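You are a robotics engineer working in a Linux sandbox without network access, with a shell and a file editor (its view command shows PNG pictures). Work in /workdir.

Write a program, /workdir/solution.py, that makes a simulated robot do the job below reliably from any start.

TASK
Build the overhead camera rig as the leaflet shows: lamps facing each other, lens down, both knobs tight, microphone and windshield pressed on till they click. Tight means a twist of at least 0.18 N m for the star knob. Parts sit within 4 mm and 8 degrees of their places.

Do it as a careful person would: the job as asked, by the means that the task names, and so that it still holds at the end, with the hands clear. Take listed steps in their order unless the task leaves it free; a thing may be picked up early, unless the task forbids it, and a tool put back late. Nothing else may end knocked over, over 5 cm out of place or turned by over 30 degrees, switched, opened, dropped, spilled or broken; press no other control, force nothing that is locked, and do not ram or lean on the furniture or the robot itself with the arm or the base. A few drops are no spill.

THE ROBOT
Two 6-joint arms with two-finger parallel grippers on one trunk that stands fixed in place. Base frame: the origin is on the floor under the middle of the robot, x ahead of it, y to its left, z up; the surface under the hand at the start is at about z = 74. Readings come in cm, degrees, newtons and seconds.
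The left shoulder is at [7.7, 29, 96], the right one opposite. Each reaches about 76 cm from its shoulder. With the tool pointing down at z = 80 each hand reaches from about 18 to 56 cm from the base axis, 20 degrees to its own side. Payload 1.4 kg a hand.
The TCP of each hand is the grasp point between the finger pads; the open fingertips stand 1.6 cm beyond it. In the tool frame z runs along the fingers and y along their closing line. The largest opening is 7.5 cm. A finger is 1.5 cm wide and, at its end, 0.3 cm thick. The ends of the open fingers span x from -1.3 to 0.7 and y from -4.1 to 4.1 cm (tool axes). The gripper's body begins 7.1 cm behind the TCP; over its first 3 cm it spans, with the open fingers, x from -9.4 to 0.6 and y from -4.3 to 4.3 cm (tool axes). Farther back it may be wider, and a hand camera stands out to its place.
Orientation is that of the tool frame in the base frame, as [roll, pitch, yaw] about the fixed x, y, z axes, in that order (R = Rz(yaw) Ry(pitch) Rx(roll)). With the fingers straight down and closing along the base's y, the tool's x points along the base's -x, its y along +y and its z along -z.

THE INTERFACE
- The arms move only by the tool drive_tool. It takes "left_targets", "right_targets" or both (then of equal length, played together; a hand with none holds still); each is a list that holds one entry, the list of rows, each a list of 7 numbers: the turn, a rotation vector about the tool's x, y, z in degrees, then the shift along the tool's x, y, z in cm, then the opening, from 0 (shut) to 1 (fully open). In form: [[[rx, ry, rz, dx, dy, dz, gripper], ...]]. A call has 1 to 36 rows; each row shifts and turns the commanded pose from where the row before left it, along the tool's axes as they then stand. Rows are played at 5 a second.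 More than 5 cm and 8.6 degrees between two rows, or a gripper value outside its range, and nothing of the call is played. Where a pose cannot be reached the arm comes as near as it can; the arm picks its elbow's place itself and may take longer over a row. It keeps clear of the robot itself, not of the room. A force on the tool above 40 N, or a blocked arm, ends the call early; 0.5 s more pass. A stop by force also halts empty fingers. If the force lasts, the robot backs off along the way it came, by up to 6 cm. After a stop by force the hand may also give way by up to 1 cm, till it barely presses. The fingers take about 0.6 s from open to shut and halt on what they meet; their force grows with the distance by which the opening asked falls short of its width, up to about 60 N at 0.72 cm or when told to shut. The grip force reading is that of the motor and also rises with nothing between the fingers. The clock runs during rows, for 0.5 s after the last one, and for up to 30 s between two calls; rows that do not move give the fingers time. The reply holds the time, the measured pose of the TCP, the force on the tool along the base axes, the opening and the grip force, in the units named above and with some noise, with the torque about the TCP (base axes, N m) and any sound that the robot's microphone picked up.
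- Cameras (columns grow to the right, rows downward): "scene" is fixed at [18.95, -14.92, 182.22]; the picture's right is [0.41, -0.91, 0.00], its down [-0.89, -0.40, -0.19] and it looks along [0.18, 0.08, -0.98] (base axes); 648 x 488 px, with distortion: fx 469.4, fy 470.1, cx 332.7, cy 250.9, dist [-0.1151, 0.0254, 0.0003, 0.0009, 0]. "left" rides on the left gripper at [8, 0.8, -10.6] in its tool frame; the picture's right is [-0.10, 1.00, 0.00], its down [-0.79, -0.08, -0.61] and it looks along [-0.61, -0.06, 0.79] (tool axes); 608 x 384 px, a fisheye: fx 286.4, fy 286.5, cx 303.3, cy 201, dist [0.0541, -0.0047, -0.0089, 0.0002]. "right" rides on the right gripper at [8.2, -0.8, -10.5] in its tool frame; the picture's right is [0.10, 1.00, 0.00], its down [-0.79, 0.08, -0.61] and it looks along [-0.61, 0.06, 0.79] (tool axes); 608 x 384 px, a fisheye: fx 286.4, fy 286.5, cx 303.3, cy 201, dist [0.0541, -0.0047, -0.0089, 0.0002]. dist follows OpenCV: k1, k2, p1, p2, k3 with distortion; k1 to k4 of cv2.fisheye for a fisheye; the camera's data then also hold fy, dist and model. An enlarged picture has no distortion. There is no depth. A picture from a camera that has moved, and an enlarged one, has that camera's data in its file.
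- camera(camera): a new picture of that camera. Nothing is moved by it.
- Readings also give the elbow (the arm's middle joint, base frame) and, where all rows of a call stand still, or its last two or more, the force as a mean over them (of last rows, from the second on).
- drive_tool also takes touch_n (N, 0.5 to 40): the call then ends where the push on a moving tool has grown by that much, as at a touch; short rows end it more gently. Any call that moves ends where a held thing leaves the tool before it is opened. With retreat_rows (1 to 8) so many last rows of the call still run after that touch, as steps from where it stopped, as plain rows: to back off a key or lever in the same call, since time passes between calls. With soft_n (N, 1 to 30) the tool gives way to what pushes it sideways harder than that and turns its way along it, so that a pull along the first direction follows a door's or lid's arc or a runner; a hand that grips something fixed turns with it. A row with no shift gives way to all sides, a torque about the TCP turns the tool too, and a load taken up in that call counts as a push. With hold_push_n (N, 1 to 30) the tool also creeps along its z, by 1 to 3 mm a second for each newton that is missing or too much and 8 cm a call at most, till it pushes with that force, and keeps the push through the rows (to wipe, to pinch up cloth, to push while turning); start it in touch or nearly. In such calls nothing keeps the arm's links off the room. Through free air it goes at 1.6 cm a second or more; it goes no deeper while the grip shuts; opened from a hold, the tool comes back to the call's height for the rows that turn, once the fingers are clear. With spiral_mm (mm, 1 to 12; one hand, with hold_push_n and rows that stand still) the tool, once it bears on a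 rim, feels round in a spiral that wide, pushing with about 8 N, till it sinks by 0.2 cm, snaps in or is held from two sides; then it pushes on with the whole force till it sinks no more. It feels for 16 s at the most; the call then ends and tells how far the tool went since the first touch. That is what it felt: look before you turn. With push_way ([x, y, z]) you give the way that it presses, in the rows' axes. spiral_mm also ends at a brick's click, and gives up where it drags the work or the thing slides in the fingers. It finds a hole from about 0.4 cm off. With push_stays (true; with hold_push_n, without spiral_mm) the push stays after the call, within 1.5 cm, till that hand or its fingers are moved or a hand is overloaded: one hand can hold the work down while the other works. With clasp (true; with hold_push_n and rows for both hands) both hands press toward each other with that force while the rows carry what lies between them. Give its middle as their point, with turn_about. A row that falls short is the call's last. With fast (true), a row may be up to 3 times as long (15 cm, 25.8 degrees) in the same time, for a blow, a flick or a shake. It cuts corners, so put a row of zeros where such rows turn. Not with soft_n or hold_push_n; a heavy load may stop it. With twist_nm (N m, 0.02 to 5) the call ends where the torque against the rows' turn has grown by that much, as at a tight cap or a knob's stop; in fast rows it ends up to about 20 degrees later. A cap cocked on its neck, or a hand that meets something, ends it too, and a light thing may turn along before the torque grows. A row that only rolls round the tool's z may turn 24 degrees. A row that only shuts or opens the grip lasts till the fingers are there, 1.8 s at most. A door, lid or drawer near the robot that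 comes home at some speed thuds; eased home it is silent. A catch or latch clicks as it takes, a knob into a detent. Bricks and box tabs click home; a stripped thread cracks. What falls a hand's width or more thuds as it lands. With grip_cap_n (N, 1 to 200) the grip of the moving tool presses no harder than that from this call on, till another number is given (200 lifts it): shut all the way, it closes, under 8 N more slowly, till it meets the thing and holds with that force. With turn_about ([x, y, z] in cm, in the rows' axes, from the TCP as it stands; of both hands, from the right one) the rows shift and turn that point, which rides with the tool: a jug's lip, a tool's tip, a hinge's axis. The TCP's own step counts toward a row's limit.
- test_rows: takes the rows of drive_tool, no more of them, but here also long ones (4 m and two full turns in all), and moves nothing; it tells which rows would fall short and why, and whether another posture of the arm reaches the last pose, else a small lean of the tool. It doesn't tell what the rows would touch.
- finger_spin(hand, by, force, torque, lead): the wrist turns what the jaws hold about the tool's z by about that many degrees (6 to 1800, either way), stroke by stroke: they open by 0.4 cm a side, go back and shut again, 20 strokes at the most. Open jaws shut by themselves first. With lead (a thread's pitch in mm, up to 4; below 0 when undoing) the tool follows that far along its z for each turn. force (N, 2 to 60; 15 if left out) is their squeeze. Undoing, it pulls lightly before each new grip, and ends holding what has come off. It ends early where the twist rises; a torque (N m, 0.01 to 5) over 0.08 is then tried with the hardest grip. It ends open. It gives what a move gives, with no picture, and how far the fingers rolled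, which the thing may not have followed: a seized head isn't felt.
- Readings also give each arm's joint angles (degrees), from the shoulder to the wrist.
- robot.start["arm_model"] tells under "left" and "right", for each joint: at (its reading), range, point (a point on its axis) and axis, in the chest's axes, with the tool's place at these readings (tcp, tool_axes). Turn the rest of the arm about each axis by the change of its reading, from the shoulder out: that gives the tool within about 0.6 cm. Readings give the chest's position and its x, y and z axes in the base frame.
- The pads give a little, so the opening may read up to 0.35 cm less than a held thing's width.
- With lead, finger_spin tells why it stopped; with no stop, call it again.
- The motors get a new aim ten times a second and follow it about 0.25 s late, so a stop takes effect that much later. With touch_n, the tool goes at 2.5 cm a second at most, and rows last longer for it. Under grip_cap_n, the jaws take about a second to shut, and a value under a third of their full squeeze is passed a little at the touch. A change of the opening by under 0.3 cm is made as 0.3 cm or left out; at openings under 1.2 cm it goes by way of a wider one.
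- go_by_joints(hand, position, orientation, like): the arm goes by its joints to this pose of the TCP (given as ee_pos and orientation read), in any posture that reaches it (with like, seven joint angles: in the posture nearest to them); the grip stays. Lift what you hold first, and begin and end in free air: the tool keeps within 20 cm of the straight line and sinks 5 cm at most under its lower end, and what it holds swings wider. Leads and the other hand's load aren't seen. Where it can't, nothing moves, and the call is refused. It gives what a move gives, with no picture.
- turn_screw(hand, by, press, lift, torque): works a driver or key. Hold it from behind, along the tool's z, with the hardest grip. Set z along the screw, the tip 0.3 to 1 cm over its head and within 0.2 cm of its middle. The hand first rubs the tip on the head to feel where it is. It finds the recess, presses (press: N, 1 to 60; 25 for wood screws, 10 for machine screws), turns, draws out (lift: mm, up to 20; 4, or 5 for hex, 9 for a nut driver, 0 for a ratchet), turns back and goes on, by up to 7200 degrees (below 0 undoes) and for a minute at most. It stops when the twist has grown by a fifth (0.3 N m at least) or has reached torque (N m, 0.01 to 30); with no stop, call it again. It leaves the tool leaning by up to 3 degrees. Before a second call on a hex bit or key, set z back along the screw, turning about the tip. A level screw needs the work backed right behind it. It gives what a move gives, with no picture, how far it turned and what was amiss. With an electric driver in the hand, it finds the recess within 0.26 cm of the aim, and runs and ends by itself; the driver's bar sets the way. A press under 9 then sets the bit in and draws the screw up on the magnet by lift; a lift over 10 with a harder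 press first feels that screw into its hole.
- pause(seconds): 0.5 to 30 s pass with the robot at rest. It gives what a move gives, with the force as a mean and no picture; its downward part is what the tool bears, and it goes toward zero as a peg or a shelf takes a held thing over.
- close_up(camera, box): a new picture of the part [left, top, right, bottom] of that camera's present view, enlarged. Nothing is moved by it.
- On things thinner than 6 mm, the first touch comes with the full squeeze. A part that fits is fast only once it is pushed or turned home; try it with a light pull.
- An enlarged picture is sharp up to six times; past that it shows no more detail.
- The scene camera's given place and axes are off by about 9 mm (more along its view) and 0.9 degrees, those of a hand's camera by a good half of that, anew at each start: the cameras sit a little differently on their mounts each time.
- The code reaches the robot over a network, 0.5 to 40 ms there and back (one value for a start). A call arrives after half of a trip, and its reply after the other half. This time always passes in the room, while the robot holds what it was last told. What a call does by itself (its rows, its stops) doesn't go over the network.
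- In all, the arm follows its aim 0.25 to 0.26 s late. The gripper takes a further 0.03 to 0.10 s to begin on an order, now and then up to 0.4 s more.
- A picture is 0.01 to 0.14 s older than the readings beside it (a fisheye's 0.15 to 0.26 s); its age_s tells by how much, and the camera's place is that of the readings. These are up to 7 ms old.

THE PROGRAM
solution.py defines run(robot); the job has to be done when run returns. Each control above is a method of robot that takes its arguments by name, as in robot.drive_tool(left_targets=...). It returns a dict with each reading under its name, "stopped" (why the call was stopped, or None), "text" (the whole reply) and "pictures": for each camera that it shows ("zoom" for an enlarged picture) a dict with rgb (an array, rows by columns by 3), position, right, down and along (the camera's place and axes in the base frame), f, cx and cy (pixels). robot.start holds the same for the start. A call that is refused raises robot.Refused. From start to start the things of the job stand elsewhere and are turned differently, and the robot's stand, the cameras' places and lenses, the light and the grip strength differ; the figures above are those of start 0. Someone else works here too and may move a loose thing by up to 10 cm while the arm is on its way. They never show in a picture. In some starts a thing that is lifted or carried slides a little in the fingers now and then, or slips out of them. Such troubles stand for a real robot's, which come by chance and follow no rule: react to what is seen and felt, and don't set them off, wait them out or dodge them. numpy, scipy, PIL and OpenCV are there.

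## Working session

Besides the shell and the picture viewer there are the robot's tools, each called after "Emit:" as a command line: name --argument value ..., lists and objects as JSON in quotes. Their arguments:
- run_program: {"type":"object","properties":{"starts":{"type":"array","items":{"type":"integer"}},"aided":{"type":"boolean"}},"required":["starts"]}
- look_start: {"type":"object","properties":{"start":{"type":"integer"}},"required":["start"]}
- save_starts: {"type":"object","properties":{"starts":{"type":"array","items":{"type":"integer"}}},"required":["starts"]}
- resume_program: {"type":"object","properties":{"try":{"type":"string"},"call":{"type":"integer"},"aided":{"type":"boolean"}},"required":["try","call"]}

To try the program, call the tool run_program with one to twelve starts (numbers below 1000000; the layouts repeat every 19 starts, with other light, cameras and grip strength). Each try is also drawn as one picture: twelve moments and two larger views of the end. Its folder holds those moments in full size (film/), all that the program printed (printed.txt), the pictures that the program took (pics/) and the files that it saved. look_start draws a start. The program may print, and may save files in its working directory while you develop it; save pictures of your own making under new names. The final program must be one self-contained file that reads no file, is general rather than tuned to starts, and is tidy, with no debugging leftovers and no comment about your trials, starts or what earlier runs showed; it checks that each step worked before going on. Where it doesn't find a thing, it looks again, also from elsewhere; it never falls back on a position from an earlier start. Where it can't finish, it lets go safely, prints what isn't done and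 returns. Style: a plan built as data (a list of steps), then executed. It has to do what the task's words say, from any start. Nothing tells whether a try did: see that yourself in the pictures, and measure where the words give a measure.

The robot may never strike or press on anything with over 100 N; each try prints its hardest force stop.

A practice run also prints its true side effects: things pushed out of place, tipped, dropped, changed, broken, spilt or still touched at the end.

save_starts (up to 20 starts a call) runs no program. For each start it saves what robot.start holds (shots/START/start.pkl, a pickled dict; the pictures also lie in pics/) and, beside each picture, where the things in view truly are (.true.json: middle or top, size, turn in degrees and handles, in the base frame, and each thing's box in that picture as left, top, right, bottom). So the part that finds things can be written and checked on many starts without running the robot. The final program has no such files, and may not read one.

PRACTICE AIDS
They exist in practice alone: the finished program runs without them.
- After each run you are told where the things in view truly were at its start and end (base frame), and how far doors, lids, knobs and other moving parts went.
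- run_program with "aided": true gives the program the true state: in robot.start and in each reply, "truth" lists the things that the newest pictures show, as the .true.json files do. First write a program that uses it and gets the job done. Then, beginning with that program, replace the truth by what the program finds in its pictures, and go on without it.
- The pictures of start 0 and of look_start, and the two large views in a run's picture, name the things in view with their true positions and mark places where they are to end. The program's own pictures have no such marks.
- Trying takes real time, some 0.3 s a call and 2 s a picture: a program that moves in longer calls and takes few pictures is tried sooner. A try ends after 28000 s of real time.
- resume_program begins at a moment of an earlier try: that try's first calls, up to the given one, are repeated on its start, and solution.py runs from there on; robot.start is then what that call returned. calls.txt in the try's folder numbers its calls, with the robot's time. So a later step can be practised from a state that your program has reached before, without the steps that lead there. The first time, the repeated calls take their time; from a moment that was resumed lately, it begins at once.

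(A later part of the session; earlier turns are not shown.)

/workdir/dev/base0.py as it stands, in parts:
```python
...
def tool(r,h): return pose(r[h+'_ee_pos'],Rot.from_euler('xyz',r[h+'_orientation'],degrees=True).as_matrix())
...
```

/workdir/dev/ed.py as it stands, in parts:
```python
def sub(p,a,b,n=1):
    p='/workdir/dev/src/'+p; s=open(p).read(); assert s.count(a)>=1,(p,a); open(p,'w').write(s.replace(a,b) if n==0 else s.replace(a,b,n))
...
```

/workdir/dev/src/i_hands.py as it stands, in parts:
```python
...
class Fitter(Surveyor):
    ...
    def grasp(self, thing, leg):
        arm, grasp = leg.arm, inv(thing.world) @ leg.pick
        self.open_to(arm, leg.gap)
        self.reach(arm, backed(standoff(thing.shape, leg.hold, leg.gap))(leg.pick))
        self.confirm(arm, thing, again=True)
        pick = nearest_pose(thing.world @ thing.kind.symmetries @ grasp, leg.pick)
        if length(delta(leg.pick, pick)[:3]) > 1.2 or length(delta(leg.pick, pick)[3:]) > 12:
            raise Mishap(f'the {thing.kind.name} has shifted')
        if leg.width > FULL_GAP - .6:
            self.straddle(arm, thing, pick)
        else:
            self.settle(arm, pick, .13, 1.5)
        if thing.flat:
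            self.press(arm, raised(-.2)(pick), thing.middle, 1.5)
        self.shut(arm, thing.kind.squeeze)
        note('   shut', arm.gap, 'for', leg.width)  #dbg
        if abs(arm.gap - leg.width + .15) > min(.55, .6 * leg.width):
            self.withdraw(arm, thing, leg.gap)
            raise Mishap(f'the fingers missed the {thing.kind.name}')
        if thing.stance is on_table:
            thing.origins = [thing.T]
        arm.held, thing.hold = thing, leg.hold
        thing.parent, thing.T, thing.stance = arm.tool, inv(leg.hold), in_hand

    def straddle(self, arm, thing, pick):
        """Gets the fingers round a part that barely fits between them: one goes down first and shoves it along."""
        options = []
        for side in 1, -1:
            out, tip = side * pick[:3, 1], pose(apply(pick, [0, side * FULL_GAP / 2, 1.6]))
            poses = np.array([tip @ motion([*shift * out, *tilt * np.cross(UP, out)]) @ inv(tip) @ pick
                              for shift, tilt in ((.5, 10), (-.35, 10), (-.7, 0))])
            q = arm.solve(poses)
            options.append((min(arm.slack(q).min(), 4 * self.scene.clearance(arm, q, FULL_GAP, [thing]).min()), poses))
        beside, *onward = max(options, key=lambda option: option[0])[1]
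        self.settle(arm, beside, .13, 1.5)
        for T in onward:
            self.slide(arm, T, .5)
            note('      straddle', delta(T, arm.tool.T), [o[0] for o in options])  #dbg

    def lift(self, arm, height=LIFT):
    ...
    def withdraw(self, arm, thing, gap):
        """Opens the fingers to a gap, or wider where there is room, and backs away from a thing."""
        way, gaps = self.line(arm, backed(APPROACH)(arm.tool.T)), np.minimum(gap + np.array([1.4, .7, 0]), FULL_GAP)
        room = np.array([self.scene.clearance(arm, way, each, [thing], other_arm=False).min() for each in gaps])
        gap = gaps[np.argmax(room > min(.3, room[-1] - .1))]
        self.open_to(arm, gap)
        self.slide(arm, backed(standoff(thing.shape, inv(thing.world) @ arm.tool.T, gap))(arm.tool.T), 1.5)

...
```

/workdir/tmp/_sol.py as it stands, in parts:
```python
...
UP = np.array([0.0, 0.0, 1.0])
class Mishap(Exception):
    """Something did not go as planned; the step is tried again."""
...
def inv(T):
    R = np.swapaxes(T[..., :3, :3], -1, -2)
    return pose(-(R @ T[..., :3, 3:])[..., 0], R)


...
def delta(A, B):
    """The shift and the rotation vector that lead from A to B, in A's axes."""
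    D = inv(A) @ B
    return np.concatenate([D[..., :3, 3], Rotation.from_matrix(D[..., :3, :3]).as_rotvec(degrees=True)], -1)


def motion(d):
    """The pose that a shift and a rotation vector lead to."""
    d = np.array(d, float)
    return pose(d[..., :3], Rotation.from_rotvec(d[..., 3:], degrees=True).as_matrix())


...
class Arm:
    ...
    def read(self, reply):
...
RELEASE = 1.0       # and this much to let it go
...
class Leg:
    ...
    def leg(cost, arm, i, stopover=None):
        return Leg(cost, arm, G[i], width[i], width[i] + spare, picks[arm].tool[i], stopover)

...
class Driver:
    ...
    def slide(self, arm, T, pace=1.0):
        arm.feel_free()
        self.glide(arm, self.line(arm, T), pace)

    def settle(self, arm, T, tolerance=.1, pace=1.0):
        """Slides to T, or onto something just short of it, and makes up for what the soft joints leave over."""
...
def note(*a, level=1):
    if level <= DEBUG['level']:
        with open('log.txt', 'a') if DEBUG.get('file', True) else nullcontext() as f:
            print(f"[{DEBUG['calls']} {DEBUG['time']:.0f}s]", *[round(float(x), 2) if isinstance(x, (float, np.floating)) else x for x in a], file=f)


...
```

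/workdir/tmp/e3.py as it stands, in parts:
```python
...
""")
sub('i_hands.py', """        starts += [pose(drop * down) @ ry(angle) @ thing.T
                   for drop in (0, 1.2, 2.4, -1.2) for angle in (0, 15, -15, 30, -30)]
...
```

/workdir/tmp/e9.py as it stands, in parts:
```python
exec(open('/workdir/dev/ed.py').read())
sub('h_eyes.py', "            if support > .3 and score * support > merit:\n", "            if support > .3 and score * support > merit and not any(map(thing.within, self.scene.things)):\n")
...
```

```bash
cd /workdir && cat dev/src/j_plan.py dev/src/h_eyes.py
```

```text
# ---------------------------------------------------------------------------------- the plan

@dataclass(eq=False)
class Step:
    name: str
    kind: Kind
    on: tuple           # the part that takes it, or the two that it spans
    place: np.ndarray   # its pose there
    guides: tuple = ()  # further parts that it is lined up with


PLAN = [
    Step('microphone', MICROPHONE, ('base',), at(6.75, -7, 1.65)),
    Step('windshield', WINDSHIELD, ('microphone',), at(z=3.8)),
    Step('right lamp', LAMP, ('base',), at(-5.5, -12, 1.65)),
    Step('left lamp', LAMP, ('base',), at(-5.5, 12, 1.65) @ rz(180)),
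    Step('blue filter', BLUE_FILTER, ('right lamp',), at(0, .82, 4.1)),
    Step('orange filter', ORANGE_FILTER, ('left lamp',), at(0, .82, 4.1)),
    Step('right post', POST, ('base',), at(1.94, -13, 1.65)),
    Step('left post', POST, ('base',), at(1.94, 13, 1.65)),
    Step('cross bar', BAR, ('right post', 'left post'), at(z=15)),
    Step('right knob', KNOB, ('right post',), at(z=16), ('cross bar',)),
    Step('left knob', KNOB, ('left post',), at(z=16), ('cross bar',)),
    Step('cradle', CRADLE, ('cross bar',), at()),
    Step('camera', CAMERA, ('cradle',), at(z=.4)),
]


ATTEMPTS = 8


class Builder(Fitter):
    """Carries out the plan."""

    def __init__(self, robot):
        super().__init__(robot)
        self.begun, self.built = {}, {}

    def undone(self, steps):
        return [step for step in steps if step.name not in self.built]

    def part_for(self, step):
        """The loose part that the step has begun on, else the rightmost of its kind: that side comes first."""
        loose = [thing for thing in self.all_of(step.kind) if thing not in self.built.values()]
        if self.begun.get(step) in loose:
            return self.begun[step]
        return min(loose, key=lambda thing: (thing in self.begun.values(), thing.world[1, 3]), default=None)

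    def seat_for(self, step):
        places = [Frame(step.place, self.built.get(name, self.rig)) for name in step.on]
        return Span(*places) if len(places) == 2 else places[0]

    def nearest_seat(self, step, T):
        """The step's seat, turned whichever way suits a part at the pose T."""
        place = self.seat_for(step)
        return Frame(inv(place.world) @ nearest_pose(seat_poses(step.kind, place.world), T), place)

    def carrier_for(self, step):
        return self.built.get(step.on[0], self.rig) if len(step.on) == 1 else self.rig

    def guides_for(self, step):
        return [self.built.get(name, self.rig) for name in step.on + step.guides]

    @contextmanager
    def foresee(self, step):
        """Makes the scene, for a while, what it will be when a step is due."""
        things, built = self.scene.things, self.built
        self.built = dict(built)
        for earlier in self.undone(PLAN[:PLAN.index(step)]):
            part = self.part_for(earlier)
            self.built[earlier.name] = Thing(earlier.kind, self.seat_for(earlier).world)
            self.scene.things = [thing for thing in self.scene.things if thing is not part] + [self.built[earlier.name]]
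        try:
            yield
        finally:
            self.scene.things, self.built = things, built

    def shut_in(self, step):
        """The later steps, each with its part, whose parts would be hard to get at once this step is done."""
        def pick_cost(thing, when):
            with self.foresee(when):
                costs = (min(rate_picks(self.scene, arm, thing, askew).cost.min() for arm in self.arms)
                         for askew in range(3))
                return next(filter(np.isfinite, costs), np.inf)

        following = self.undone(PLAN[PLAN.index(step) + 1:])
        for later in following:
            with self.foresee(later):
                thing = self.part_for(later)
            if thing and pick_cost(thing, later) > (now := pick_cost(thing, step) + 4) < pick_cost(thing, following[0]):
                yield later, thing

    def take(self, thing, step, direct=True):
        """Picks up a step's part. Gives the arm if it can seat the part; else it is set down in a better place."""
        near = self.arms[int(thing.middle[1] < 0)]
        self.travel(self.scene.other(near), PARK)
        self.watch(near, thing.region)
        self.confirm(near, thing)
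        with self.foresee(step):
            seat = self.seat_for(step).world
        leg = plan_carry(self.scene, thing, seat, lambda: self.foresee(step), direct)
        if leg.arm is None:
            if direct:
                self.doubt(thing)
            raise Mishap(f'the {step.name} is out of reach')
        note('   leg', leg.arm.name, leg.cost, 'width', leg.width, 'lean', angle_between(leg.pick[:3, 2], -UP), angle_between(leg.hold[:3, 2], -UP), 'hold', leg.hold[:3, 3], 'via', None if leg.stopover is None else leg.stopover[:3, 3])  #dbg
        height = LIFT + {in_seat: thing.kind.depth, in_slot: 1}.get(thing.stance, 0)
        self.grasp(thing, leg)
        self.begun[step] = thing
        if thing.entered:
            return leg.arm
        self.lift(leg.arm, height)
        if leg.stopover is None:
            return leg.arm
        self.set_down(leg.arm, leg.stopover)
        return None

    def look_in_seat(self, step, thing):
        """Looks whether a part that was lost over its seat has fallen in."""
        seat = self.nearest_seat(step, thing.world)
        if length((thing.world - seat.world)[:2, 3]) < 3:
            thing.T, thing.stance = seat.world, in_seat
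            thing.attach(self.carrier_for(step))
            self.scene.things.append(thing)
            self.inspect(thing, seat, self.guides_for(step))

    def review(self, step):
        """Whether the part of a finished step is still in its seat. If it isn't, the step is to be done again."""
        thing = self.built.pop(step.name)
        thing.stance = in_seat
        if step.kind.clicks or self.inspect(thing, self.nearest_seat(step, thing.world), self.guides_for(step)):
            thing.stance, self.built[step.name] = in_place, thing
        return step.name in self.built

    def fetch(self, step):
        """Gets the step's part into a hand that can seat it."""
        if step in self.begun and self.begun[step] not in self.scene.things:
            self.look_in_seat(step, self.begun[step])
        for _ in range(4):
            if self.stale or self.part_for(step) is None:
                self.survey()
            thing = self.part_for(step)
            if thing is None:
                raise Mishap(f'the {step.name} is not found')
            if arm := next((arm for arm in self.arms if arm.held is thing), None) or self.take(thing, step):
                return arm
        raise Mishap(f'no hold is found for the {step.name}')

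    def install(self, step):
        """Puts a step's part in its seat. After a fresh start, it first makes sure of the parts that are to take it."""
        if self.stale and not any(arm.held for arm in self.arms):
            if not all(self.review(earlier) for earlier in PLAN if earlier.name in step.on):
                return
        arm, kind = self.fetch(step), step.kind
        thing, place, guides = arm.held, self.seat_for(step).world, self.guides_for(step)
        if not thing.entered:
            chosen = self.best_pose(arm, seat_poses(kind, place), seat_ways(kind, place), short=kind.depth / 2)
            self.reach(arm, raised(kind.depth + 2.5)(chosen) @ inv(thing.T))
        seat = self.nearest_seat(step, thing.world)
        self.watch_seat(arm, seat)
        self.sight_seat(arm, seat, guides, anew=True)
        checkpoint(self, arm, seat, guides)  #dbg
        if not thing.entered:
            self.enter(arm, seat, guides)
        if kind is KNOB:
            self.screw(arm, seat, self.carrier_for(step))
        else:
            clicked = self.push_home(arm, seat, guides)
            self.let_go(arm, self.carrier_for(step), in_seat)
            if not (clicked or self.inspect(thing, seat, guides)):
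                raise Mishap(f'the {step.name} does not sit right')
        thing.stance, self.built[step.name] = in_place, thing

    def recover(self, afresh, urgent):
        """Gets the hands into free air after a mishap. To begin afresh, it also empties them and has all looked over.

        A part that can't stand by itself is left to fall over only if that is urgent."""
        self.stale |= afresh
        for arm in self.arms:
            self.relax(arm)
            if arm.held and arm.opening == 0:
                self.shut(arm, arm.held.kind.squeeze)
            if arm.held and arm.gap < .1:
                self.lose(arm.held)
            if arm.held and (arm.held.entered or arm.opening > 0):
                self.let_go(arm, self.rig, in_seat)
            if not arm.held and arm.opening == 0:
                self.open_to(arm, arm.gap + 2)
            if self.scene.clearance(arm, arm.q, arm.gap, load=arm.held) < .5:
                self.slide(arm, raised(2)(arm.tool.T) if arm.held else backed(2.5)(arm.tool.T))
            self.make_room(arm)
            if arm.held and afresh:
                self.put_aside(arm, anyhow=urgent or arm.held.kind not in BLOCK_OF)

    def persist(self, name, action, *arguments, attempts=ATTEMPTS):
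        """Tries an action till it works, and tells whether it did."""
        self.scene.shunned = []
        for attempt in range(attempts):
            try:
                action(*arguments)
                return True
            except (Mishap, self.robot.Refused) as mishap:
                print(f'{name}: {mishap}')
                note('MISHAP', mishap); checkpoint(self)  #dbg
            self.scene.shunned += [self.last_goal] * (attempt > 0)
            with suppress(Mishap, self.robot.Refused):
                self.recover(afresh=attempt % 2 == 1 or attempt == attempts - 1, urgent=attempt > 2)
        return False

    def build(self):
        if not self.rig and not self.persist('survey', self.survey):
            return
        for _ in range(len(PLAN) + 4):
            step = next(iter(self.undone(PLAN)), None)
            if step is None:
                return
            note('==', step.name); checkpoint(self)  #dbg
            for later, thing in self.shut_in(step):
                note('   shut in', later.name)  #dbg
                self.persist(later.name, self.take, thing, later, False, attempts=1)
            if not self.persist(step.name, self.install, step):
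                return

    def finish(self):
        """Leaves the hands empty and clear of everything."""
        for arm in self.arms:
            with suppress(Mishap, self.robot.Refused):
                if arm.held:
                    self.put_aside(arm, anyhow=True)
            with suppress(Mishap, self.robot.Refused):
                if arm.held:
                    self.let_go(arm, None, on_table)
                self.travel(arm, PARK)


# Joint angles, alike for both arms: where an arm waits and watches, and from where it surveys the table.
PARK = np.array([-5, -10, 94, 76, 84, -35.0])
ASIDE = np.array([-25, 7, 82, 76, 70, -50.0])
SURVEY = np.array([ASIDE, (-24, -24, 114, 77, 88, 10), (-8, -24, 114, 75, 70, 18), (14, -27, 115, 76, 90, 3),
                   (17, -19, 111, 57, 84, -6), (38, 5, 83, 78, 90, 10), (42, 28, 55, 78, 100, 45),
                   (8, 25, 62, 76, 85, -25), PARK])


class Surveyor(Driver):
    """Finds out where things are, and where the arms truly are."""

    def __init__(self, robot):
        super().__init__(robot)
        self.rig, self.surveys, self.stale, self.last_goal = None, 0, False, np.eye(4)
        self.letdowns = []      # where a close look did not show the kind of thing that was expected
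        self.falls = []         # where each kind of thing that has slipped from a hand may have landed
        self.foreign = np.False_    # where on the floor plan there are things that are no parts of the rig

    def all_of(self, kind):
        return [thing for thing in self.scene.things if thing.kind is kind]

    def sight_fingers(self, arm):
        """Measures how the camera sits on the hand."""
        tips = apply(arm.tool.T, box((-3, 1), 9, (-2, 1.6)))
        for points, reaches in ((None, (1.6, 1, .6, .3, .1)), (tips, (.2, .1, .05))):
            prior = {arm.camera: spread(arm.camera, (.4, .3, .7), .4, arm.camera.world)}
            result = fit([self.look(arm, points)], [arm.fingers], [], prior, reaches)
        if result.support[arm.fingers] < .5:
            arm.camera.T = arm.given_mount
            return
        arm.mount_sighting = arm.camera.T, result.covariance(arm.camera) + np.diag([.03] * 3 + [.1] * 3) ** 2

    def sight_rig(self, wide):
        """Where the rig is seen from a wide view and a close one; and the camera's pose on it, with its covariance."""
        T = spot_rig(wide)
        if T is None:
            return None
        rig, close = Thing(BASE, T), self.look(wide.arm, apply(T, BASE.shape.bounds)).freeze()
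        result = fit([close], [rig], [], {close.camera: spread(close.camera, 2, 3)}, (.3, .15, .08, .05))
        relative = inv(T) @ close.camera.T
        return (T, relative, result.covariance(close.camera)) if result.support[rig] > .45 else None

    def survey(self):
        """Looks the table over from many sides, calibrates the arms, and finds whatever is not yet known.

        Each further survey looks from other places."""
        views, sightings = [], []
        places = SURVEY + min(self.surveys, 1) * np.random.default_rng(self.surveys).uniform(-8, 8, SURVEY.shape)
        self.surveys += 1
        arms = [arm for arm in self.arms if arm.held is None or arm.held.shape.radius < 6]
        for arm in arms:
            self.travel(arm, PARK)
        for arm in arms:
            for q in places:
                room = min(arm.slack(q), self.scene.clearance(arm, q, arm.gap, load=arm.held))
                if self.surveys > 1 and room < MARGIN:
                    continue
                self.travel(arm, q)
                if arm.mount_sighting is None:
                    self.sight_fingers(arm)
                view = self.look(arm).freeze()
                view.classes = classify(view, self.arms)
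                views.append(view)
                if self.rig is None and (sighting := self.sight_rig(view)):
                    sightings.append((view, *sighting))
            self.travel(arm, PARK)
        if self.rig is None:
            self.calibrate(sightings)
        for view in views:
            view.camera.T = view.arm.camera_pose(view.q, view.arm.errors)
        keep('survey', views)  #dbg
        self.take_stock(Evidence(views, self.rig, self.foreign))
        self.stale = False

    def calibrate(self, sightings):
        """Places the rig, and fits the arms to it."""
        if len(sightings) < 4:
            raise Mishap('the base of the rig is not found')
        x, y, yaw = np.median([(*T[:2, 3], np.arctan2(T[1, 0], T[0, 0])) for _, T, _, _ in sightings], 0)
        self.rig = Thing(BASE, at(x, y, TABLE) @ rz(np.degrees(yaw)))
        self.scene.things.append(self.rig)
        for _ in range(3):
            self.rig.T = at(*-np.mean([arm.errors[:2] for arm in self.arms], 0)) @ self.rig.T
            for arm in self.arms:
                arm.sightings = [(view.q, self.rig.T @ relative, covariance)
                                 for view, _, relative, covariance in sightings if view.arm is arm]
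                arm.learn()
        for arm in self.arms:  #dbg
            note(arm.name, len(arm.sightings), arm.errors, np.abs([delta(arm.camera_pose(q, arm.errors), T) for q, T, _ in arm.sightings]).max(0))  #dbg
        note('rig', self.rig.T[:2, 3], np.degrees(self.rig.T[1, 0]))  #dbg

    def take_stock(self, evidence):
        """Forgets the loose things that are not where they were, and searches for all that are missing."""
        self.follow_rig(evidence)
        for thing in [thing for thing in self.scene.things if thing.stance in (on_table, propped, in_slot)]:
            was = thing.T
            if self.match(evidence, thing, [was]) < .35:
                self.lose(thing)
            elif length(delta(was, thing.T)[:3]) < .5:
                thing.T = was
        for thing in self.scene.things:
            evidence.take(thing)
        for i, kind in enumerate(INVENTORY):
            if len(self.all_of(kind)) <= INVENTORY[:i].count(kind) and (thing := self.search(evidence, kind)):
                self.scene.things.append(thing)
                evidence.take(thing)
        height, bare = evidence.clutter()
        self.scene.furnish(height, bare)
        if len(self.scene.things) > len(INVENTORY):
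            self.foreign = ndimage.binary_dilation(height > 0, iterations=2)

    def follow_rig(self, evidence):
        """Finds the rig anew if it has been moved."""
        found = Thing(BASE, self.rig.T, None, on_table)
        views = evidence.best_views(found.middle)
        parts = [thing for thing in self.scene.things if thing is not self.rig]
        poses = chain([found.T], (T for view in views if (T := spot_rig(view)) is not None))
        result, _ = best_fit(views, [found], parts, {}, (1.2, .7, .4, .2, .1), poses, enough=.5)
        shift = delta(self.rig.T, found.T) * [1, 1, 0, 0, 0, 1]
        note('   rig', result.support[found], result.poorest[found], shift)  #dbg
        if result.support[found] > .5 and length(shift * [1, 1, 0, 0, 0, .3]) > .7:
            self.rig.T = self.rig.T @ motion(shift)

    def match(self, evidence, thing, poses):
        """Fits a thing to the survey's views from the best of some poses, and tells how well they bear it out."""
        views = evidence.best_views(thing.middle)
        result, rivals = best_fit(views, [thing], self.scene.things, {}, (1.2, .7, .4, .2, .1), poses)
        thing.rivals = (rivals or thing.rivals)[:4]
        return result.support[thing]

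    def candidates(self, evidence, kind):
        """Things of a kind where there may be one, each with a score and its likely poses; the best come first."""
        for block in self.all_of(BLOCK_OF.get(kind)):
            filled = [thing.T[0, 3] for thing in self.scene.things if thing.parent is block]
            yield from [(1, Thing(kind, slot, block, in_slot), [slot])
                        for slot in SLOTS if all(abs(x - slot[0, 3]) > 1 for x in filled)]
        guesses = [*evidence.guesses(kind), *[(.5, [T]) for other, T in self.falls if other is kind]]
        yield from [(score, Thing(kind, poses[0], None, on_table), poses)
                    for score, poses in sorted(guesses, key=lambda guess: -guess[0]) if score > .35]

    def search(self, evidence, kind):
        """The best match for a kind of thing among all that is not yet accounted for, or None.

        A thing that has gone missing may lean on another. That counts for less, since it fits by chance more easily."""
        best, merit = None, 0
        for score, thing, poses in self.candidates(evidence, kind):
            if .8 * score < merit:
                break
            support = self.match(evidence, thing, poses)
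            if thing.parent is None and .25 < support < .66 and (support + .15) * score > merit:
                support = self.match(evidence, thing, thing.variants())
            if thing.parent is None and .12 < support < .7 and .65 * score > max(merit, .35) and self.foreign.any():
                leaning = Thing(kind, thing.T, None, propped)
                better = self.match(evidence, leaning, thing.leanings()) - .45 / kind.shape.radius
                note(f'      lean {better:.2f}', leaning.middle, leaning.T[2, :3], level=3)  #dbg
                if better > max(support, .48):
                    thing, support = leaning, better
            note(f'   {kind.name} {thing.world[:2, 3].round(1)} score {score:.2f} support {support:.2f}', level=3)  #dbg
            score *= .6 ** sum(other is kind and length(spot - thing.middle) < 3 for other, spot in self.letdowns)
            if support > .3 and score * support > merit and not any(map(thing.within, self.scene.things)):
                best, merit = thing, score * support
        note(kind.name, best and best.world[:2, 3], round(merit, 2), level=2)  #dbg
        return best

    def bodies(self):
        return self.scene.things + [part for arm in self.arms for part in (arm.fingers, arm.palm)]

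    def reach(self, arm, T):
        """Brings the tool to the true pose T, once the other arm has made room."""
        other, self.last_goal = self.scene.other(arm), T
        arm.correct(arm.bent_pose())
        for rest in (PARK, ASIDE):
            self.travel(other, rest)
            if apart(arm.balls(arm.solve(T), arm.gap, arm.held), other.bulk()) > 6:
                break
        try:
            self.travel(arm, arm.solve(T))
        except Mishap:
            self.scene.shunned.append(T)
            raise

    def watch(self, arm, points, elsewhere=False):
        """Brings the arm to where its camera has a good view of the points, if there is such a place."""
        q = plan_lookout(self.scene, arm, points, elsewhere)
        if q is not None:
            with suppress(Mishap):
                self.travel(arm, q)

    def locate(self, view):
        """Corrects a hand's pose by what a wide view shows of the rig, and refines the arm's calibration."""
        arm, view = view.arm, copy(view).freeze()
        prior = {view.camera: 6 * arm.uncertainty(np.eye(4))}
        result = fit([view], [self.rig], self.bodies(), prior, (1.4, .8, .4, .2, .1))
        note('   locate', arm.name, result.support[self.rig], delta(arm.tool.T, view.camera.T @ inv(arm.camera.T)), level=2)  #dbg
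        if result.support[self.rig] > .55:
            arm.sightings.append((arm.q, view.camera.T, result.covariance(view.camera)))
            arm.learn()
            arm.correct(view.camera.T @ inv(arm.camera.T))
        arm.located = True

    def shown_to(self, arm, regions):
        """Those of the regions that lie in the open before the arm's camera."""
        eye, screen = arm.camera.world[:3, 3], self.scene.other(arm).screen()
        return [points for points in regions if arm.lens.shows(arm.pixels(points.mean(0)), 20)
                and length(points.mean(0) - eye) < 50 and not screened(eye, points, screen).all()]

    def measure(self, things, regions, reaches, poses, enough=1.0):
        """Fits things, and the hands' poses, to views of some regions. Gives None if the first thing is not seen."""
        thing, things, views = things[0], list(dict.fromkeys([*things, self.rig])), []
        for arm in self.arms:
            if arm.held is thing or self.shown_to(arm, regions):
                views.append(self.look(arm))
                if not arm.located:
                    self.locate(views[-1])
                views += [self.look(arm, points) for points in self.shown_to(arm, regions)]
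        if not views:
            return None
        priors = {view.arm.tool: view.arm.uncertainty(inv(view.arm.camera.T)) for view in views}
        priors.update({other: other.stance(other) for other in things[1:] if other.stance})
        before = {frame: frame.T for frame in (thing, *priors)}
        result, _ = best_fit(views, things, self.bodies(), priors, reaches, poses, enough)
        note('   measure', thing.kind.name, np.array([result.clearest[t] for t in things]), result.poorest[thing], 'moved', delta(before[thing], thing.T), *[f'{a.name} {delta(before[a.tool], a.tool.T)}' for a in self.arms if a.tool in before], level=2)  #dbg
        snap(thing.kind.name, views, things, self.bodies())  #dbg
        if result.clearest[thing] < .5:
            for frame, T in before.items():
                frame.T = T
            return None
        for arm in self.arms:
            arm.correct(arm.tool.T)
            if arm.held is thing: note('      lash', arm.name, arm.q, arm.lead, 100 * (joints_for(arm.side, inv(arm.footing(arm.errors)) @ arm.tool.T) - joints_for(arm.side, inv(arm.footing(arm.errors)) @ arm.bent_pose())), arm.strain, level=3)  #dbg
        return result

    def lose(self, thing):
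        """Forgets a thing, and all that stands on it, so that it is searched for anew."""
        self.scene.things = [other for other in self.scene.things if not other.rides_on(thing)]
        self.stale = True
        thing.attach(None)
        for arm in self.arms:
            if arm.held is thing:
                arm.held = None
                self.falls.append((thing.kind, thing.fallen()))

    def doubt(self, thing):
        """Forgets a thing that is not as it seemed, so that other places are favoured in the next search."""
        self.letdowns.append((thing.kind, thing.middle))
        self.lose(thing.parent if thing.stance is in_slot else thing)

    def sees(self, arm, thing):
        """Whether a thing lies before the arm's camera, with little of it hidden by other things."""
        eye, points = arm.camera.world[:3, 3], apply(thing.world, thing.shape.corners)
        others = [other for other in self.scene.things if not thing.rides_on(other)]
        clear = cast(others, eye, unit(points - eye))[0] > length(points - eye) - .5
        return clear.mean() > .6 and bool(self.shown_to(arm, [thing.region]))

    def confirm(self, arm, thing, again=False):
        """Looks closely whether a loose thing is still where it was, and refines its pose.

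        If the arm's view is blocked, the other one looks. If neither can, only a thing just seen is taken on trust."""
        if not self.sees(arm, thing):
            self.watch(self.scene.other(arm), thing.region)
        things, reaches = [thing] + [thing.parent] * (thing.parent is not None), (1, .5, .25, .12, .06)
        result = self.measure(things, [thing.region], reaches, [thing.T, *thing.rivals])
        if not result and again and not any(self.sees(each, thing) for each in self.arms):
            return
        if thing.parent is None and not (result and result.clearest[thing] > .62):
            result = self.measure(things, [thing.region], (1.6, *reaches), thing.variants())
        if not result:
            self.doubt(thing)
            raise Mishap(f'the {thing.kind.name} is no longer where it was')
        thing.rivals = []
```

```bash
cd /workdir && cat dev/src/c_arm.py; cat dev/src/z_debug.py dev/src/y_exp.py
```

```text
# -------------------------------------------------------------------------------------- arms

JOINT_LOW = np.array([-148, -88, 22, -88, 15, -118])
JOINT_HIGH = np.array([173, 118, 145, 88, 165, 118])
STIFFNESS = np.radians([80, 80, 80, 10, 10, 10])        # N m per degree by which a joint is held off its aim
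FRICTION = np.array([.15, .25, .3, .3, .35, .3])        # how far each joint trails its aim in free air
FULL_GAP = 7.5


def links(side, q):
    """The frames of the six links and of the tool, for one set of joint angles or for many."""
    q = np.moveaxis(q, -1, 0)
    frames = [at(6, 30 * side, 96) @ rz(-side * q[0])]
    for joint in (at(2) @ ry(q[1]), at(z=26.4) @ ry(q[2] - 90), at(24.5, 0, 6) @ ry(q[3]),
                  at(7.4) @ rz(side * (q[4] - 90)), rx(-side * q[5]), at(16.63, 0, -4.4) @ ry(90)):
        frames.append(frames[-1] @ joint)
    return frames


def joints_for(side, T):
    """Inverse kinematics. A pose out of reach gives a straight elbow, which lies outside the limits."""
    wrist = apply(T, [-4.4, 0, -16.63]) - [6, 30 * side, 96]
    bearing = np.degrees(np.arctan2(wrist[..., 1], wrist[..., 0]))
    R = rz(-bearing) @ T @ ry(-90)
    pitch = (np.arctan2(-R[..., 2, 0], R[..., 0, 0]) + np.pi / 2) % (2 * np.pi) - np.pi / 2
    yaw, roll = np.arcsin(np.clip(R[..., 1, 0], -1, 1)), np.arctan2(-R[..., 1, 2], R[..., 1, 1])
    out = length(wrist[..., :2]) - 2 - 7.4 * np.cos(pitch)
    up = wrist[..., 2] + 7.4 * np.sin(pitch)
    upper, fore = 26.4, np.hypot(24.5, 6)
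    bend = np.arccos(np.clip((out ** 2 + up ** 2 - upper ** 2 - fore ** 2) / (2 * upper * fore), -1, 1))
    shoulder = np.arctan2(out, up) - np.arctan2(fore * np.sin(bend), upper + fore * np.cos(bend))
    elbow = bend + np.arctan2(6, 24.5)
    return np.degrees(np.stack([-side * np.radians(bearing), shoulder, elbow, pitch - shoulder - elbow + np.pi / 2,
                                np.pi / 2 + side * yaw, -side * roll], -1))


def slack(q):
    """The distance to the nearest joint limit."""
    return np.minimum(q - JOINT_LOW, JOINT_HIGH - q).min(-1)


def reach_left(q):
    """How much farther the arm could stretch."""
    return 12.9 * (1 - np.cos(np.radians(q[..., 2]) - np.arctan2(6, 24.5)))


def joint_axes(side):
    """For each link: about which of its axes it turns, and which way."""
    return [(2, -side), (1, 1), (1, 1), (1, 1), (2, side), (0, -side)]


def joint_torques(side, q, point, force):
    """The torques that exert a force at a point."""
    return np.array([sign * np.cross(point - T[:3, 3], force) @ T[:3, axis] / 100
                     for T, (axis, sign) in zip(links(side, q), joint_axes(side))])


def gravity_torques(side, q):
    frames = links(side, q)
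    masses = [(1.47, (0, 0, 13)), (.98, (12, 0, 5.4)), (.47, (5, 0, 5)), (.4, (2, 0, 0)), (.75, (8.5, 0, -.3))]
    total, moment, weight = np.zeros(np.shape(q)), 0, 0
    for j in range(5, 0, -1):
        mass, centre = masses[j - 1]
        moment, weight = moment + mass * apply(frames[j], centre), weight + mass
        axis, sign = joint_axes(side)[j]
        lever = moment - weight * frames[j][..., :3, 3]
        total[..., j] = sign * (np.cross(lever, -.0981 * UP) * frames[j][..., :3, axis]).sum(-1)
    return total


def finger_shape(gap):
    sections = [box((-.57, .64), (0, .29), (1.58, 1.58)), box((-2.96, .85), (.01, .63), (-1.36, -1.36)),
                box((-7.3, .95), (.24, 2.52), (-6.2, -6.2))]
    return Shape(black=twice([np.vstack(sections[:2]), np.vstack(sections[1:])], y=max(gap, .02) / 2))


def palm_shape(gap):
    """The rest of the hand, roughly: it only serves to tell what is hidden."""
    return Shape(black=twice([box((-9.4, 1.1), (.05, 2.7), (-7, -4.6))], y=max(gap, .02) / 2)
                 + [box((-9.4, 1.1), 9, (-8.6, -6.2)), lathe((3, -19), (3, -8), sides=8) - [4.4, 0, 0]])


def finger_balls(gap):
    """Balls (x, y, z, radius) that fill the fingers. For many gaps, a set of balls for each."""
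    rows = [(1.45, .15, -.6, 3), (.7, .2, -1.2, 3), (0, .25, -1.7, 4), (-.8, .3, -2.3, 4), (-1.7, .35, -3, 4),
            (-2.8, .6, -3.9, 4), (-4.2, .9, -5.3, 4), (-5.8, 1.55, -8.4, 5)]
    balls = np.array([(x, side * (r - .03 * min(z, 0)), z, r) for z, r, heel, count in rows
                      for x in np.linspace(heel, min(.45, .95 - r), count) for side in (1, -1)])
    return balls + np.multiply.outer(gap, np.sign(balls) * [0, .5, 0, 0])


PALM_BALLS = [(x, y, -8.2, 1.9) for x in (-8.2, -5.7, -3.1, -.6) for y in (-3.1, 0, 3.1)] + [
    (-4.4, 0, z, 4) for z in (-11, -14, -17)] + [(x, 0, -12.2, 1.3) for x in (.5, 3, 5.5)]
LINK_BALLS = {2: [(x, 0, 6, 4.8) for x in (6, 12, 18, 24.5)], 3: [(7.4, 0, 6.5, 5), (3.5, 0, 3, 4.5)]}


class Arm:
    """One arm: where its tool truly is for given motor readings, learnt from what its camera sees."""

    # Uncertainty of the arm's footing (6), joint zeros (6), sag per N m (6) and camera mount (6).
    PRIOR = np.array([1.5, 1.5, 1.5, 1.5, 1.5, 1.5] + [2.5] * 6 + [.01, .1, .1, .25, .6, .3] + [.6] * 3 + [1] * 3)
    USUAL = np.array([0] * 12 + [0, .07, .07, .2, .5, 0] + [0] * 6, float)
    # How far a single pose strays from the learnt model.
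    STRAY = np.array([.08] * 3 + [.15] * 3)

    def __init__(self, name, start):
        self.name, self.side = name, 1 if name == 'left' else -1
        self.lens = Lens(start['pictures'][name])
        self.errors, self.doubt = self.USUAL.copy(), np.diag(self.PRIOR ** 2)
        self.sightings, self.mount_sighting = [], None
        self.correction = np.eye(4)
        self.tool = Frame(np.eye(4))
        self.fingers, self.palm = Frame(np.eye(4), self.tool), Frame(np.eye(4), self.tool)
        self.held, self.opening, self.gap = None, 1.0, None
        self.aim, self.lead = None, np.zeros(6)     # the motors' aim as a pose, and how far friction keeps it ahead
        self.located = False                        # whether the hand's pose has been seen since it last travelled
        self.read(start)
        self.given_mount = inv(self.reading) @ self.lens.given_pose
        self.camera = Frame(self.given_mount, self.tool)

    def read(self, reply):
        R = Rotation.from_euler('xyz', reply[self.name + '_orientation'], degrees=True).as_matrix()
        self.reading = pose(reply[self.name + '_ee_pos'], R)
        self.q = joints_for(self.side, self.reading)
        self.force = np.array(reply[self.name + '_force'])  #dbg
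        self.torque = np.array(reply[self.name + '_torque'])
        if self.aim is None or reply.get('stopped'):
            self.aim = self.reading
        ahead = joints_for(self.side, self.aim) - self.q
        self.lead = np.clip(ahead, -FRICTION, FRICTION)
        self.strain = STIFFNESS * (ahead - self.lead)
        self.tool.T = self.correction @ self.bent_pose()
        gap = reply[self.name + '_finger_gap']
        if self.gap is None or abs(gap - self.gap) > .02:
            self.gap, self.fingers.shape, self.palm.shape = gap, finger_shape(gap), palm_shape(gap)

    def footing(self, errors):
        foot = at(6, 30 * self.side, 96)
        return foot @ motion(errors[:6]) @ inv(foot)

    def true_links(self, q, errors=None):
        errors = self.errors if errors is None else errors
        bent = q + errors[6:12] + errors[12:18] * gravity_torques(self.side, q)
        return [self.footing(errors) @ frame for frame in links(self.side, bent)]

    def true_pose(self, q, errors=None):
        return self.true_links(q, errors)[-1]

    def bent_pose(self):
        """The tool's present pose by the model, with the arm bent by what it presses on."""
        return self.true_pose(self.q - self.errors[12:18] * self.strain)

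    def feel_free(self):
        """Takes it that the hand touches nothing, so that only friction keeps the joints from their aim."""
        self.aim, self.strain = links(self.side, self.q + self.lead)[-1], np.zeros(6)
        self.tool.T = self.correction @ self.bent_pose()

    def solve(self, T):
        """The motor angles that bring the tool to the true pose T."""
        bent = joints_for(self.side, inv(self.correction @ self.footing(self.errors)) @ T)
        q = bent - self.errors[6:12]
        for _ in range(2):
            q = bent - self.errors[6:12] - self.errors[12:18] * gravity_torques(self.side, q)
        return q

    def slack(self, q):
        return np.minimum(slack(q), slack(q + self.errors[6:12]))

    def balls(self, q, gap, load=None):
        """Balls that fill the hand, its load and the forearm, for each set of joint angles."""
        frames = self.true_links(q)
        lens = apply(self.given_mount, [0, 0, -1.5])
        groups = [(frames[6], finger_balls(gap)), (frames[6], np.array(PALM_BALLS + [(*lens, 2.7)]))]
        groups += [(frames[j], np.array(balls)) for j, balls in LINK_BALLS.items()]
        if load is not None:
            balls = load.shape.outline()
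            groups.append((frames[6] @ load.T, balls))
        placed = []
        for frame, balls in groups:
            centres = apply(self.correction @ frame, balls[..., :3])
            placed.append(np.concatenate([centres, np.broadcast_to(balls[..., 3:], centres.shape[:-1] + (1,))], -1))
        return np.concatenate(placed, -2)

    def room_for(self, load, q):
        """The least distance between the load and the arm's own upper arm, for each set of joint angles."""
        frames = self.true_links(q)
        points = apply(inv(frames[1]) @ frames[6] @ load.T, load.shape.outline()[:, :3])
        return length(points - points.clip(0, [0, 0, 26.4])).min(-1) - 6

    def bulk(self):
        """A few large balls that enclose the arm as it stands."""
        frames = self.true_links(self.q)
        parts = {1: [(0, 0, z, 6) for z in (9, 18, 26.4)], **LINK_BALLS,
                 6: [(-1, 0, -1, 5.2), (-4.4, 0, -7, 8), (-4.4, 0, -15, 5), (7, 0, -11.5, 4.5)]}
        return np.array([(*apply(frames[j], ball[:3]), ball[3]) for j, balls in parts.items() for ball in balls])

    def screen(self):
        """Balls that fill what of the arm may hide things from the other arm's camera, but for the fingers."""
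        fingers = len(finger_balls(self.gap))
        return np.vstack([self.balls(self.q, self.gap)[fingers:], self.bulk()[:3]])

    def camera_pose(self, q, errors):
        return self.true_pose(q, errors) @ self.given_mount @ motion(errors[18:])

    def camera_jacobian(self, q, onward=np.eye(4)):
        """How a frame that rides on the camera moves with each of the errors."""
        here = self.camera_pose(q, self.errors) @ onward
        moved = [self.camera_pose(q, self.errors + 1e-3 * step) @ onward for step in np.eye(24)]
        return np.stack([delta(here, there) for there in moved], -1) * 1e3

    def uncertainty(self, onward):
        """The covariance of the present pose of a frame that rides on the camera."""
        J = self.camera_jacobian(self.q, onward)
        return 2 * (J @ self.doubt @ J.T + np.diag(self.STRAY ** 2))

    def pixels(self, points):
        return self.lens.project(apply(inv(self.camera.world), points))

    def learn(self):
        """Fits the arm's errors to all sightings: motor angles, the camera's pose there, and its covariance."""
        for _ in range(3):
            H = np.diag(self.PRIOR ** -2.0)
            b = H @ (self.USUAL - self.errors)
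            if self.mount_sighting:
                seen, covariance = self.mount_sighting
                weight = np.linalg.inv(covariance)
                H[18:, 18:] += weight
                b[18:] += weight @ (delta(self.given_mount, seen) - self.errors[18:])
            if self.sightings:
                q, seen, covariance = map(np.array, zip(*self.sightings))
                misses, J = delta(self.camera_pose(q, self.errors), seen), self.camera_jacobian(q)
                weights = np.linalg.inv(covariance + np.diag(self.STRAY ** 2))
                surprise = np.einsum('ni,nij,nj->n', misses, weights, misses)
                weights /= (1 + surprise / max(20, 3 * np.median(surprise)))[:, None, None]
                H += np.einsum('nia,nij,njb->ab', J, weights, J, optimize=True)
                b += np.einsum('nia,nij,nj->a', J, weights, misses, optimize=True)
            self.doubt = np.linalg.inv(H)
            self.errors = self.errors + self.doubt @ b
        self.camera.T = self.given_mount @ motion(self.errors[18:])
        self.correct(self.bent_pose())

    def correct(self, T):
        """Takes T as the tool's present pose, and nearby poses as off by the same amount."""
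        self.correction = T @ inv(self.bent_pose())
        self.tool.T = T


def draw(view, things, others=(), g=.7, k=1):
    im = (255 * (view.rgb / 255.) ** g).astype(np.uint8)
    im = cv2.resize(im, None, fx=k, fy=k, interpolation=cv2.INTER_CUBIC)
    for thing in things:
        e = view.edges(thing, [*things, *others], 4 / k)
        if not e: continue
        e.match(.05)
        for p, o, w in zip(e.pixels, e.misses(), e.weight):
            cv2.circle(im, tuple(((p + .5) * k * 16 - 8).astype(int)), 14, (0, 60, 255) if abs(o) < 2.2 * e.noise and w > .2 else (255, 0, 0), -1, cv2.LINE_AA, 4)
    return im


import gzip, pickle, os, time, io
np.set_printoptions(precision=2, suppress=True, linewidth=190)
DEBUG = dict(level=3, n=0, calls=0, time=0)


def note(*a, level=1):
    if level <= DEBUG['level']:
        with open('log.txt', 'a') if DEBUG.get('file', True) else nullcontext() as f:
            print(f"[{DEBUG['calls']} {DEBUG['time']:.0f}s]", *[round(float(x), 2) if isinstance(x, (float, np.floating)) else x for x in a], file=f)


def _globals():
    G = globals(); ids = {}
    for k, v in G.items():
        if isinstance(v, (type, Kind)) and getattr(v, '__module__', None) == __name__: ids[id(v)] = k
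        if isinstance(v, Kind): ids[id(v.shape)] = k + '.shape'
        if getattr(v, '__globals__', None) is G: ids[id(v)] = k
    for i, step in enumerate(PLAN): ids[id(step)] = f'PLAN[{i}]'
    return ids


def dump(obj, path):
    ids = _globals()
    class P(pickle.Pickler):
        def persistent_id(self, o):
            return 'ROBOT' if isinstance(o, Counter) else ids.get(id(o))
    with gzip.open(path, 'wb', 1) as f: P(f).dump(obj)


def restore(path, robot=None):
    class U(pickle.Unpickler):
        def persistent_load(self, k): return robot if k == 'ROBOT' else eval(k, globals())
    return U((gzip.open if open(path, 'rb').read(2) == b'\x1f\x8b' else open)(path, 'rb')).load()


def _view_state(self):
    d = dict(self.__dict__); d['rgb'] = d['rgb'].astype(np.uint8); del d['features']
    if 'classes' in d: d['classes'] = np.packbits(d['classes'] > 0, axis=-1)
    return d
def _view_set(self, d):
    self.__dict__.update(d); self.features = cv2.GaussianBlur(np.float32(self.rgb), (0, 0), .8) @ MIX.T
    if 'classes' in d: self.classes = np.unpackbits(self.classes, axis=-1)[..., :len(CLASSES) + 1] * np.uint8(255)
View.__getstate__, View.__setstate__ = _view_state, _view_set


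Kind.__repr__ = lambda self: self.name


def keep(name, obj):
    dump(obj, f"{name}_{DEBUG['calls']}.pkl")


def snap(tag, views, things, others=()):
    ims = [draw(v, things, others) for v in views]
    ims = [cv2.resize(im, None, fx=384 / im.shape[0], fy=384 / im.shape[0], interpolation=cv2.INTER_AREA) for im in ims]
    h = max(i.shape[0] for i in ims)
    cv2.imwrite(f"s{DEBUG['calls']:04d}_{tag.replace(' ', '_')}.jpg", np.hstack([np.pad(i, [(0, h - i.shape[0]), (0, 0), (0, 0)]) for i in ims])[..., ::-1])


class Counter:
    """Counts the calls made to the robot."""
    def __init__(self, robot): self.robot, self.start, self.Refused = robot, robot.start, robot.Refused
    def __getattr__(self, name):
        def call(**kw):
            r = getattr(self.robot, name)(**kw)
            DEBUG['calls'] += 1; DEBUG['time'] = r.get('time_s', DEBUG['time'])
            if 'truth' in r: DEBUG['truth'] = r['truth']
            extra = [l for l in r['text'].split('\n') if not l.startswith(('left_', 'right_', 'chest', 'time_s', 'truth', 'left joints allow', 'right joints allow', 'stops so far'))] if name not in ('camera', 'close_up') else []
            if extra: note('   >>', ' | '.join(extra)[:400])
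            return r
        return call


def resumed(robot):
    if robot.start.get('time_s', 9) > 1:
        b, first, DEBUG['calls'], rest = restore(open('/workdir/dev/resume.txt').read().strip(), robot)
        for t in b.scene.things: t.shape = t.kind.shape
        b.__dict__.setdefault('foreign', np.False_); b.__dict__.setdefault('falls', [])
        if os.path.exists('/workdir/dev/trial.py'):
            exec(open('/workdir/dev/trial.py').read(), globals())
            trial(b, *rest)
        return b


def checkpoint(builder, *rest):
    dump((builder, DEBUG.get('step'), DEBUG['calls'], rest), f"cp_{DEBUG['calls']}.pkl")
    note('   checkpoint', level=3)


_init = Builder.__init__
Builder.__init__ = lambda self, robot: None if robot.start.get('time_s', 9) > 1 else _init(self, robot)


if os.path.exists('/workdir/dev/dropcfg.txt'):
    _play, _grasp = Driver.play, Fitter.grasp
    _DROP = dict(rows=None, done=set(), rng=None, p=eval(open('/workdir/dev/dropcfg.txt').read()))
    def _grasp2(self, thing, leg):
        _grasp(self, thing, leg)
        if _DROP['rng'] is None: _DROP['rng'] = np.random.default_rng(int(abs(self.rig.T[0, 3]) * 1e7) % 2 ** 31)
        name = self.undone(PLAN)[0].name
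        _DROP['rows'] = None
        if name not in _DROP['done'] and not thing.entered and _DROP['rng'].random() < _DROP['p'].get(thing.kind.name, 0):
            _DROP['rows'] = int(_DROP['rng'].integers(4, 20))
        _DROP['done'].add(name)
    def _play2(self, arm, aims, **options):
        if arm.held and _DROP['rows'] is not None and not options and arm.opening == 0:
            if len(aims) >= _DROP['rows']:
                n, _DROP['rows'] = _DROP['rows'], None
                _play(self, arm, aims[:n])
                note('DROP', arm.held.kind.name, arm.held.middle)
                arm.opening = min((arm.gap + 1.2) / FULL_GAP, 1); _play(self, arm, [arm.aim] * 3)
                arm.opening = 0.0; _play(self, arm, [arm.aim] * 3)
                return 'DROPPED'
            _DROP['rows'] -= len(aims)
        return _play(self, arm, aims, **options)
    Driver.play, Fitter.grasp = _play2, _grasp2


def run(robot):
    robot = Counter(robot)  #dbg
    builder = Builder(robot)
    builder = resumed(robot) or builder  #dbg
    builder.build()
    builder.finish()
    undone = [step.name for step in builder.undone(PLAN)]
    print('Not done: ' + ', '.join(undone) if undone else 'The rig is built.')
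```

```bash
cd /workdir && mv dev/dropcfg.txt dev/dropcfg.off && cp -r dev/src tmp/src_044 && python - <<'E'
exec(open('/workdir/dev/ed.py').read())
sub('i_hands.py', "            self.withdraw(arm, thing, leg.gap)\n            raise Mishap(f'the fingers missed", "            self.withdraw(arm, thing, min(leg.gap, arm.gap + RELEASE))\n            raise Mishap(f'the fingers missed")
sub('i_hands.py', """            poses = np.array([tip @ motion([*shift * out, *tilt * np.cross(UP, out)]) @ inv(tip) @ pick
                              for shift, tilt in ((.5, 10), (-.35, 10), (-.7, 0))])
""", """            poses = np.array([tip @ motion([*shift * out + up * UP, *tilt * np.cross(UP, out)]) @ inv(tip) @ pick
                              for shift, up, tilt in ((.5, .25, 9), (-.5, .25, 9), (-.7, 0, 0))])
""")
sub('i_hands.py', """        beside, *onward = max(options, key=lambda option: option[0])[1]
        self.settle(arm, beside, .13, 1.5)
        for T in onward:
            self.slide(arm, T, .5)
            note('      straddle', delta(T, arm.tool.T), [o[0] for o in options])  #dbg
""", """        beside, *onward = max(options, key=lambda option: option[0])[1]
        self.settle(arm, beside, .13, 1.5)
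        for T in onward:
            self.settle(arm, T, .25, .5)
            note('      straddle', delta(T, arm.tool.T))  #dbg
""")
E
for r in 305 320 302; do echo == $r; grep -n "DROP" runs/044_start$r/log.txt | cut -c1-100; done; W=130 dev/br 044_start305 600 1400 "star knob|lean" | tail -50
```

```text
== 305
216:[227 257s] DROP lamp [34.11  9.53 84.52]
217:[229 260s] MISHAP the arm was stopped: DROPPED
432:[538 589s] DROP post [48.32 23.44 88.48]
433:[540 592s] MISHAP the arm was stopped: DROPPED
504:[638 714s] DROP cross bar [ 29.44 -10.74  83.58]
505:[640 716s] MISHAP the arm was stopped: DROPPED
584:[772 852s] DROP star knob [35.64 18.88 88.37]
586:[774 855s] MISHAP the arm was stopped: DROPPED
720:[981 1254s] DROP star knob [47.21 19.1  90.96]
722:[983 1257s] MISHAP the arm was stopped: DROPPED
== 320
176:[187 233s] DROP lamp [ 53.58 -48.06  83.55]
177:[189 236s] MISHAP the arm was stopped: DROPPED
392:[463 545s] DROP post [52.8  -5.19 93.95]
394:[465 549s] MISHAP the arm was stopped: DROPPED
554:[664 823s] DROP star knob [ 60.85 -20.82  82.15]
555:[666 826s] MISHAP the arm was stopped: DROPPED
== 302
175:[190 236s] DROP lamp [ 76.41 -25.79  82.32]
176:[192 239s] MISHAP the arm was stopped: DROPPED
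519:[637 763s] DROP post [51.92 12.93 90.91]
521:[639 765s] MISHAP the arm was stopped: DROPPED
635:[794 966s] DROP star knob [64.88 -3.34 77.89]
636:[796 969s] MISHAP the arm was stopped: DROPPED
916:[1242 1696s] DROP star knob [47.59  8.61 99.88]
918:[1244 1699s] MISHAP the arm was stopped: DROPPED
1096 star knob [36.36 49.04] .33
1099 measure star knob [.52 .] .3 moved [.34 . 2.19 -179.01 -. 18.51]
1101 measure star knob [.48 .] .48 moved [.02 1.65 1.34 88.71 -17.89 17.8]
1101 MISHAP the star knob is no longer where it was
1143 lean .51 [36.59 47.97 75.23] [-.49 .43 .76]
1143 star knob [36.7 48.1] score .90 support .55
1143 lean .26 [47.66 -14.92 76.24] [.38 .86 .33]
1143 star knob [47.5 -15.5] score .62 support .33
1143 lean .07 [81.88 -28.98 74.94] [-.28 .36 .89]
1143 lean .41 [53.82 -12.08 76.38] [-.12 -.03 -.99]
1143 lean .28 [46.92 -18.18 76.82] [.02 .86 .52]
1143 star knob [53.09 -12.26] .33
1146 measure star knob [.47 .88] .42 moved [-.18 1.37 .14 -17.17 -118.51 118.3]
1148 measure star knob [.49 .88] .45 moved [-.9 -1.01 .14 -89.28 13.43 -13.39]
1148 MISHAP the star knob is no longer where it was
1189 lean .38 [53.59 -11.98 75.8] [-.17 -.25 -.95]
1189 star knob [52.9 -12.3] score .62 support .56
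1189 lean .34 [48.09 6.75 77.2] [-.17 .98 -.1]
1189 star knob [48.1 5.2] score .58 support .40
1189 lean .23 [42.12 4.62 75.85] [-.09 .59 .8]
1189 lean .25 [47.78 -14.98 76.22] [.29 .87 .4]
1189 lean .35 [44.58 -16.59 78.09] [.23 .97 -.02]
1189 star knob [66.04 -25.19] .36
1195 measure star knob [.26 .79] .26 moved [-.46 -.24 -.04 -.02 -.01 15.55]
1199 measure star knob [.68 .81] .25 moved [-1.31 .16 .11 -70.36 67.67 -67.63]
1199 MISHAP the left knob is out of reach
1246 lean .26 [47.44 4.36 76.88] [-.37 .92 -.11]
1246 star knob [48. 4.1] score .61 support .45
1246 lean .25 [43.63 3.68 76.82] [-.16 .84 -.52]
1246 star knob [41.9 4.7] score .56 support .29
1246 star knob [48.02 4.12] .27
1249 measure star knob [.28 .92] .16 moved [-.36 . .2 -. .22 -.02]
1251 measure star knob [.32 .93] .21 moved [-.86 . .24 -.03 19.69 -.01]
1251 MISHAP the star knob is no longer where it was
1292 star knob [48.2 -15.7] score .54 support .37
1292 star knob [64.4 18.5] score .52 support .42
1292 star knob [50.75 -17.51] .26
1298 measure star knob [.61 .87] .61 moved [.42 . 1.62 -175.02 .05 41.64]
1302 measure star knob [.87 .88] .8 moved [.21 -. .01 .05 .95 -.]
1302 MISHAP the left knob is out of reach
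1344 lean .37 [53.59 -12.28 76.05] [.69 -.56 .45]
1344 star knob [53.4 -12.8] score .58 support .49
1344 lean .17 [47.62 4.75 75.72] [.1 .7 .71]
1344 star knob [47.5 4.3] score .56 support .34
1344 lean .20 [47.71 -15.02 76.55] [-.46 .76 .46]
1344 lean .19 [47.72 -14.97 76.28] [-.09 .85 .53]
1344 star knob [48.32 20.9] .23
1350 measure star knob [.27 .86] .27 moved [-.32 .02 .25 -.04 9.37 .]
1354 measure star knob [.27 .85] .27 moved [-.31 .02 .22 -.04 8.25 .]
1354 MISHAP the star knob is no longer where it was
```

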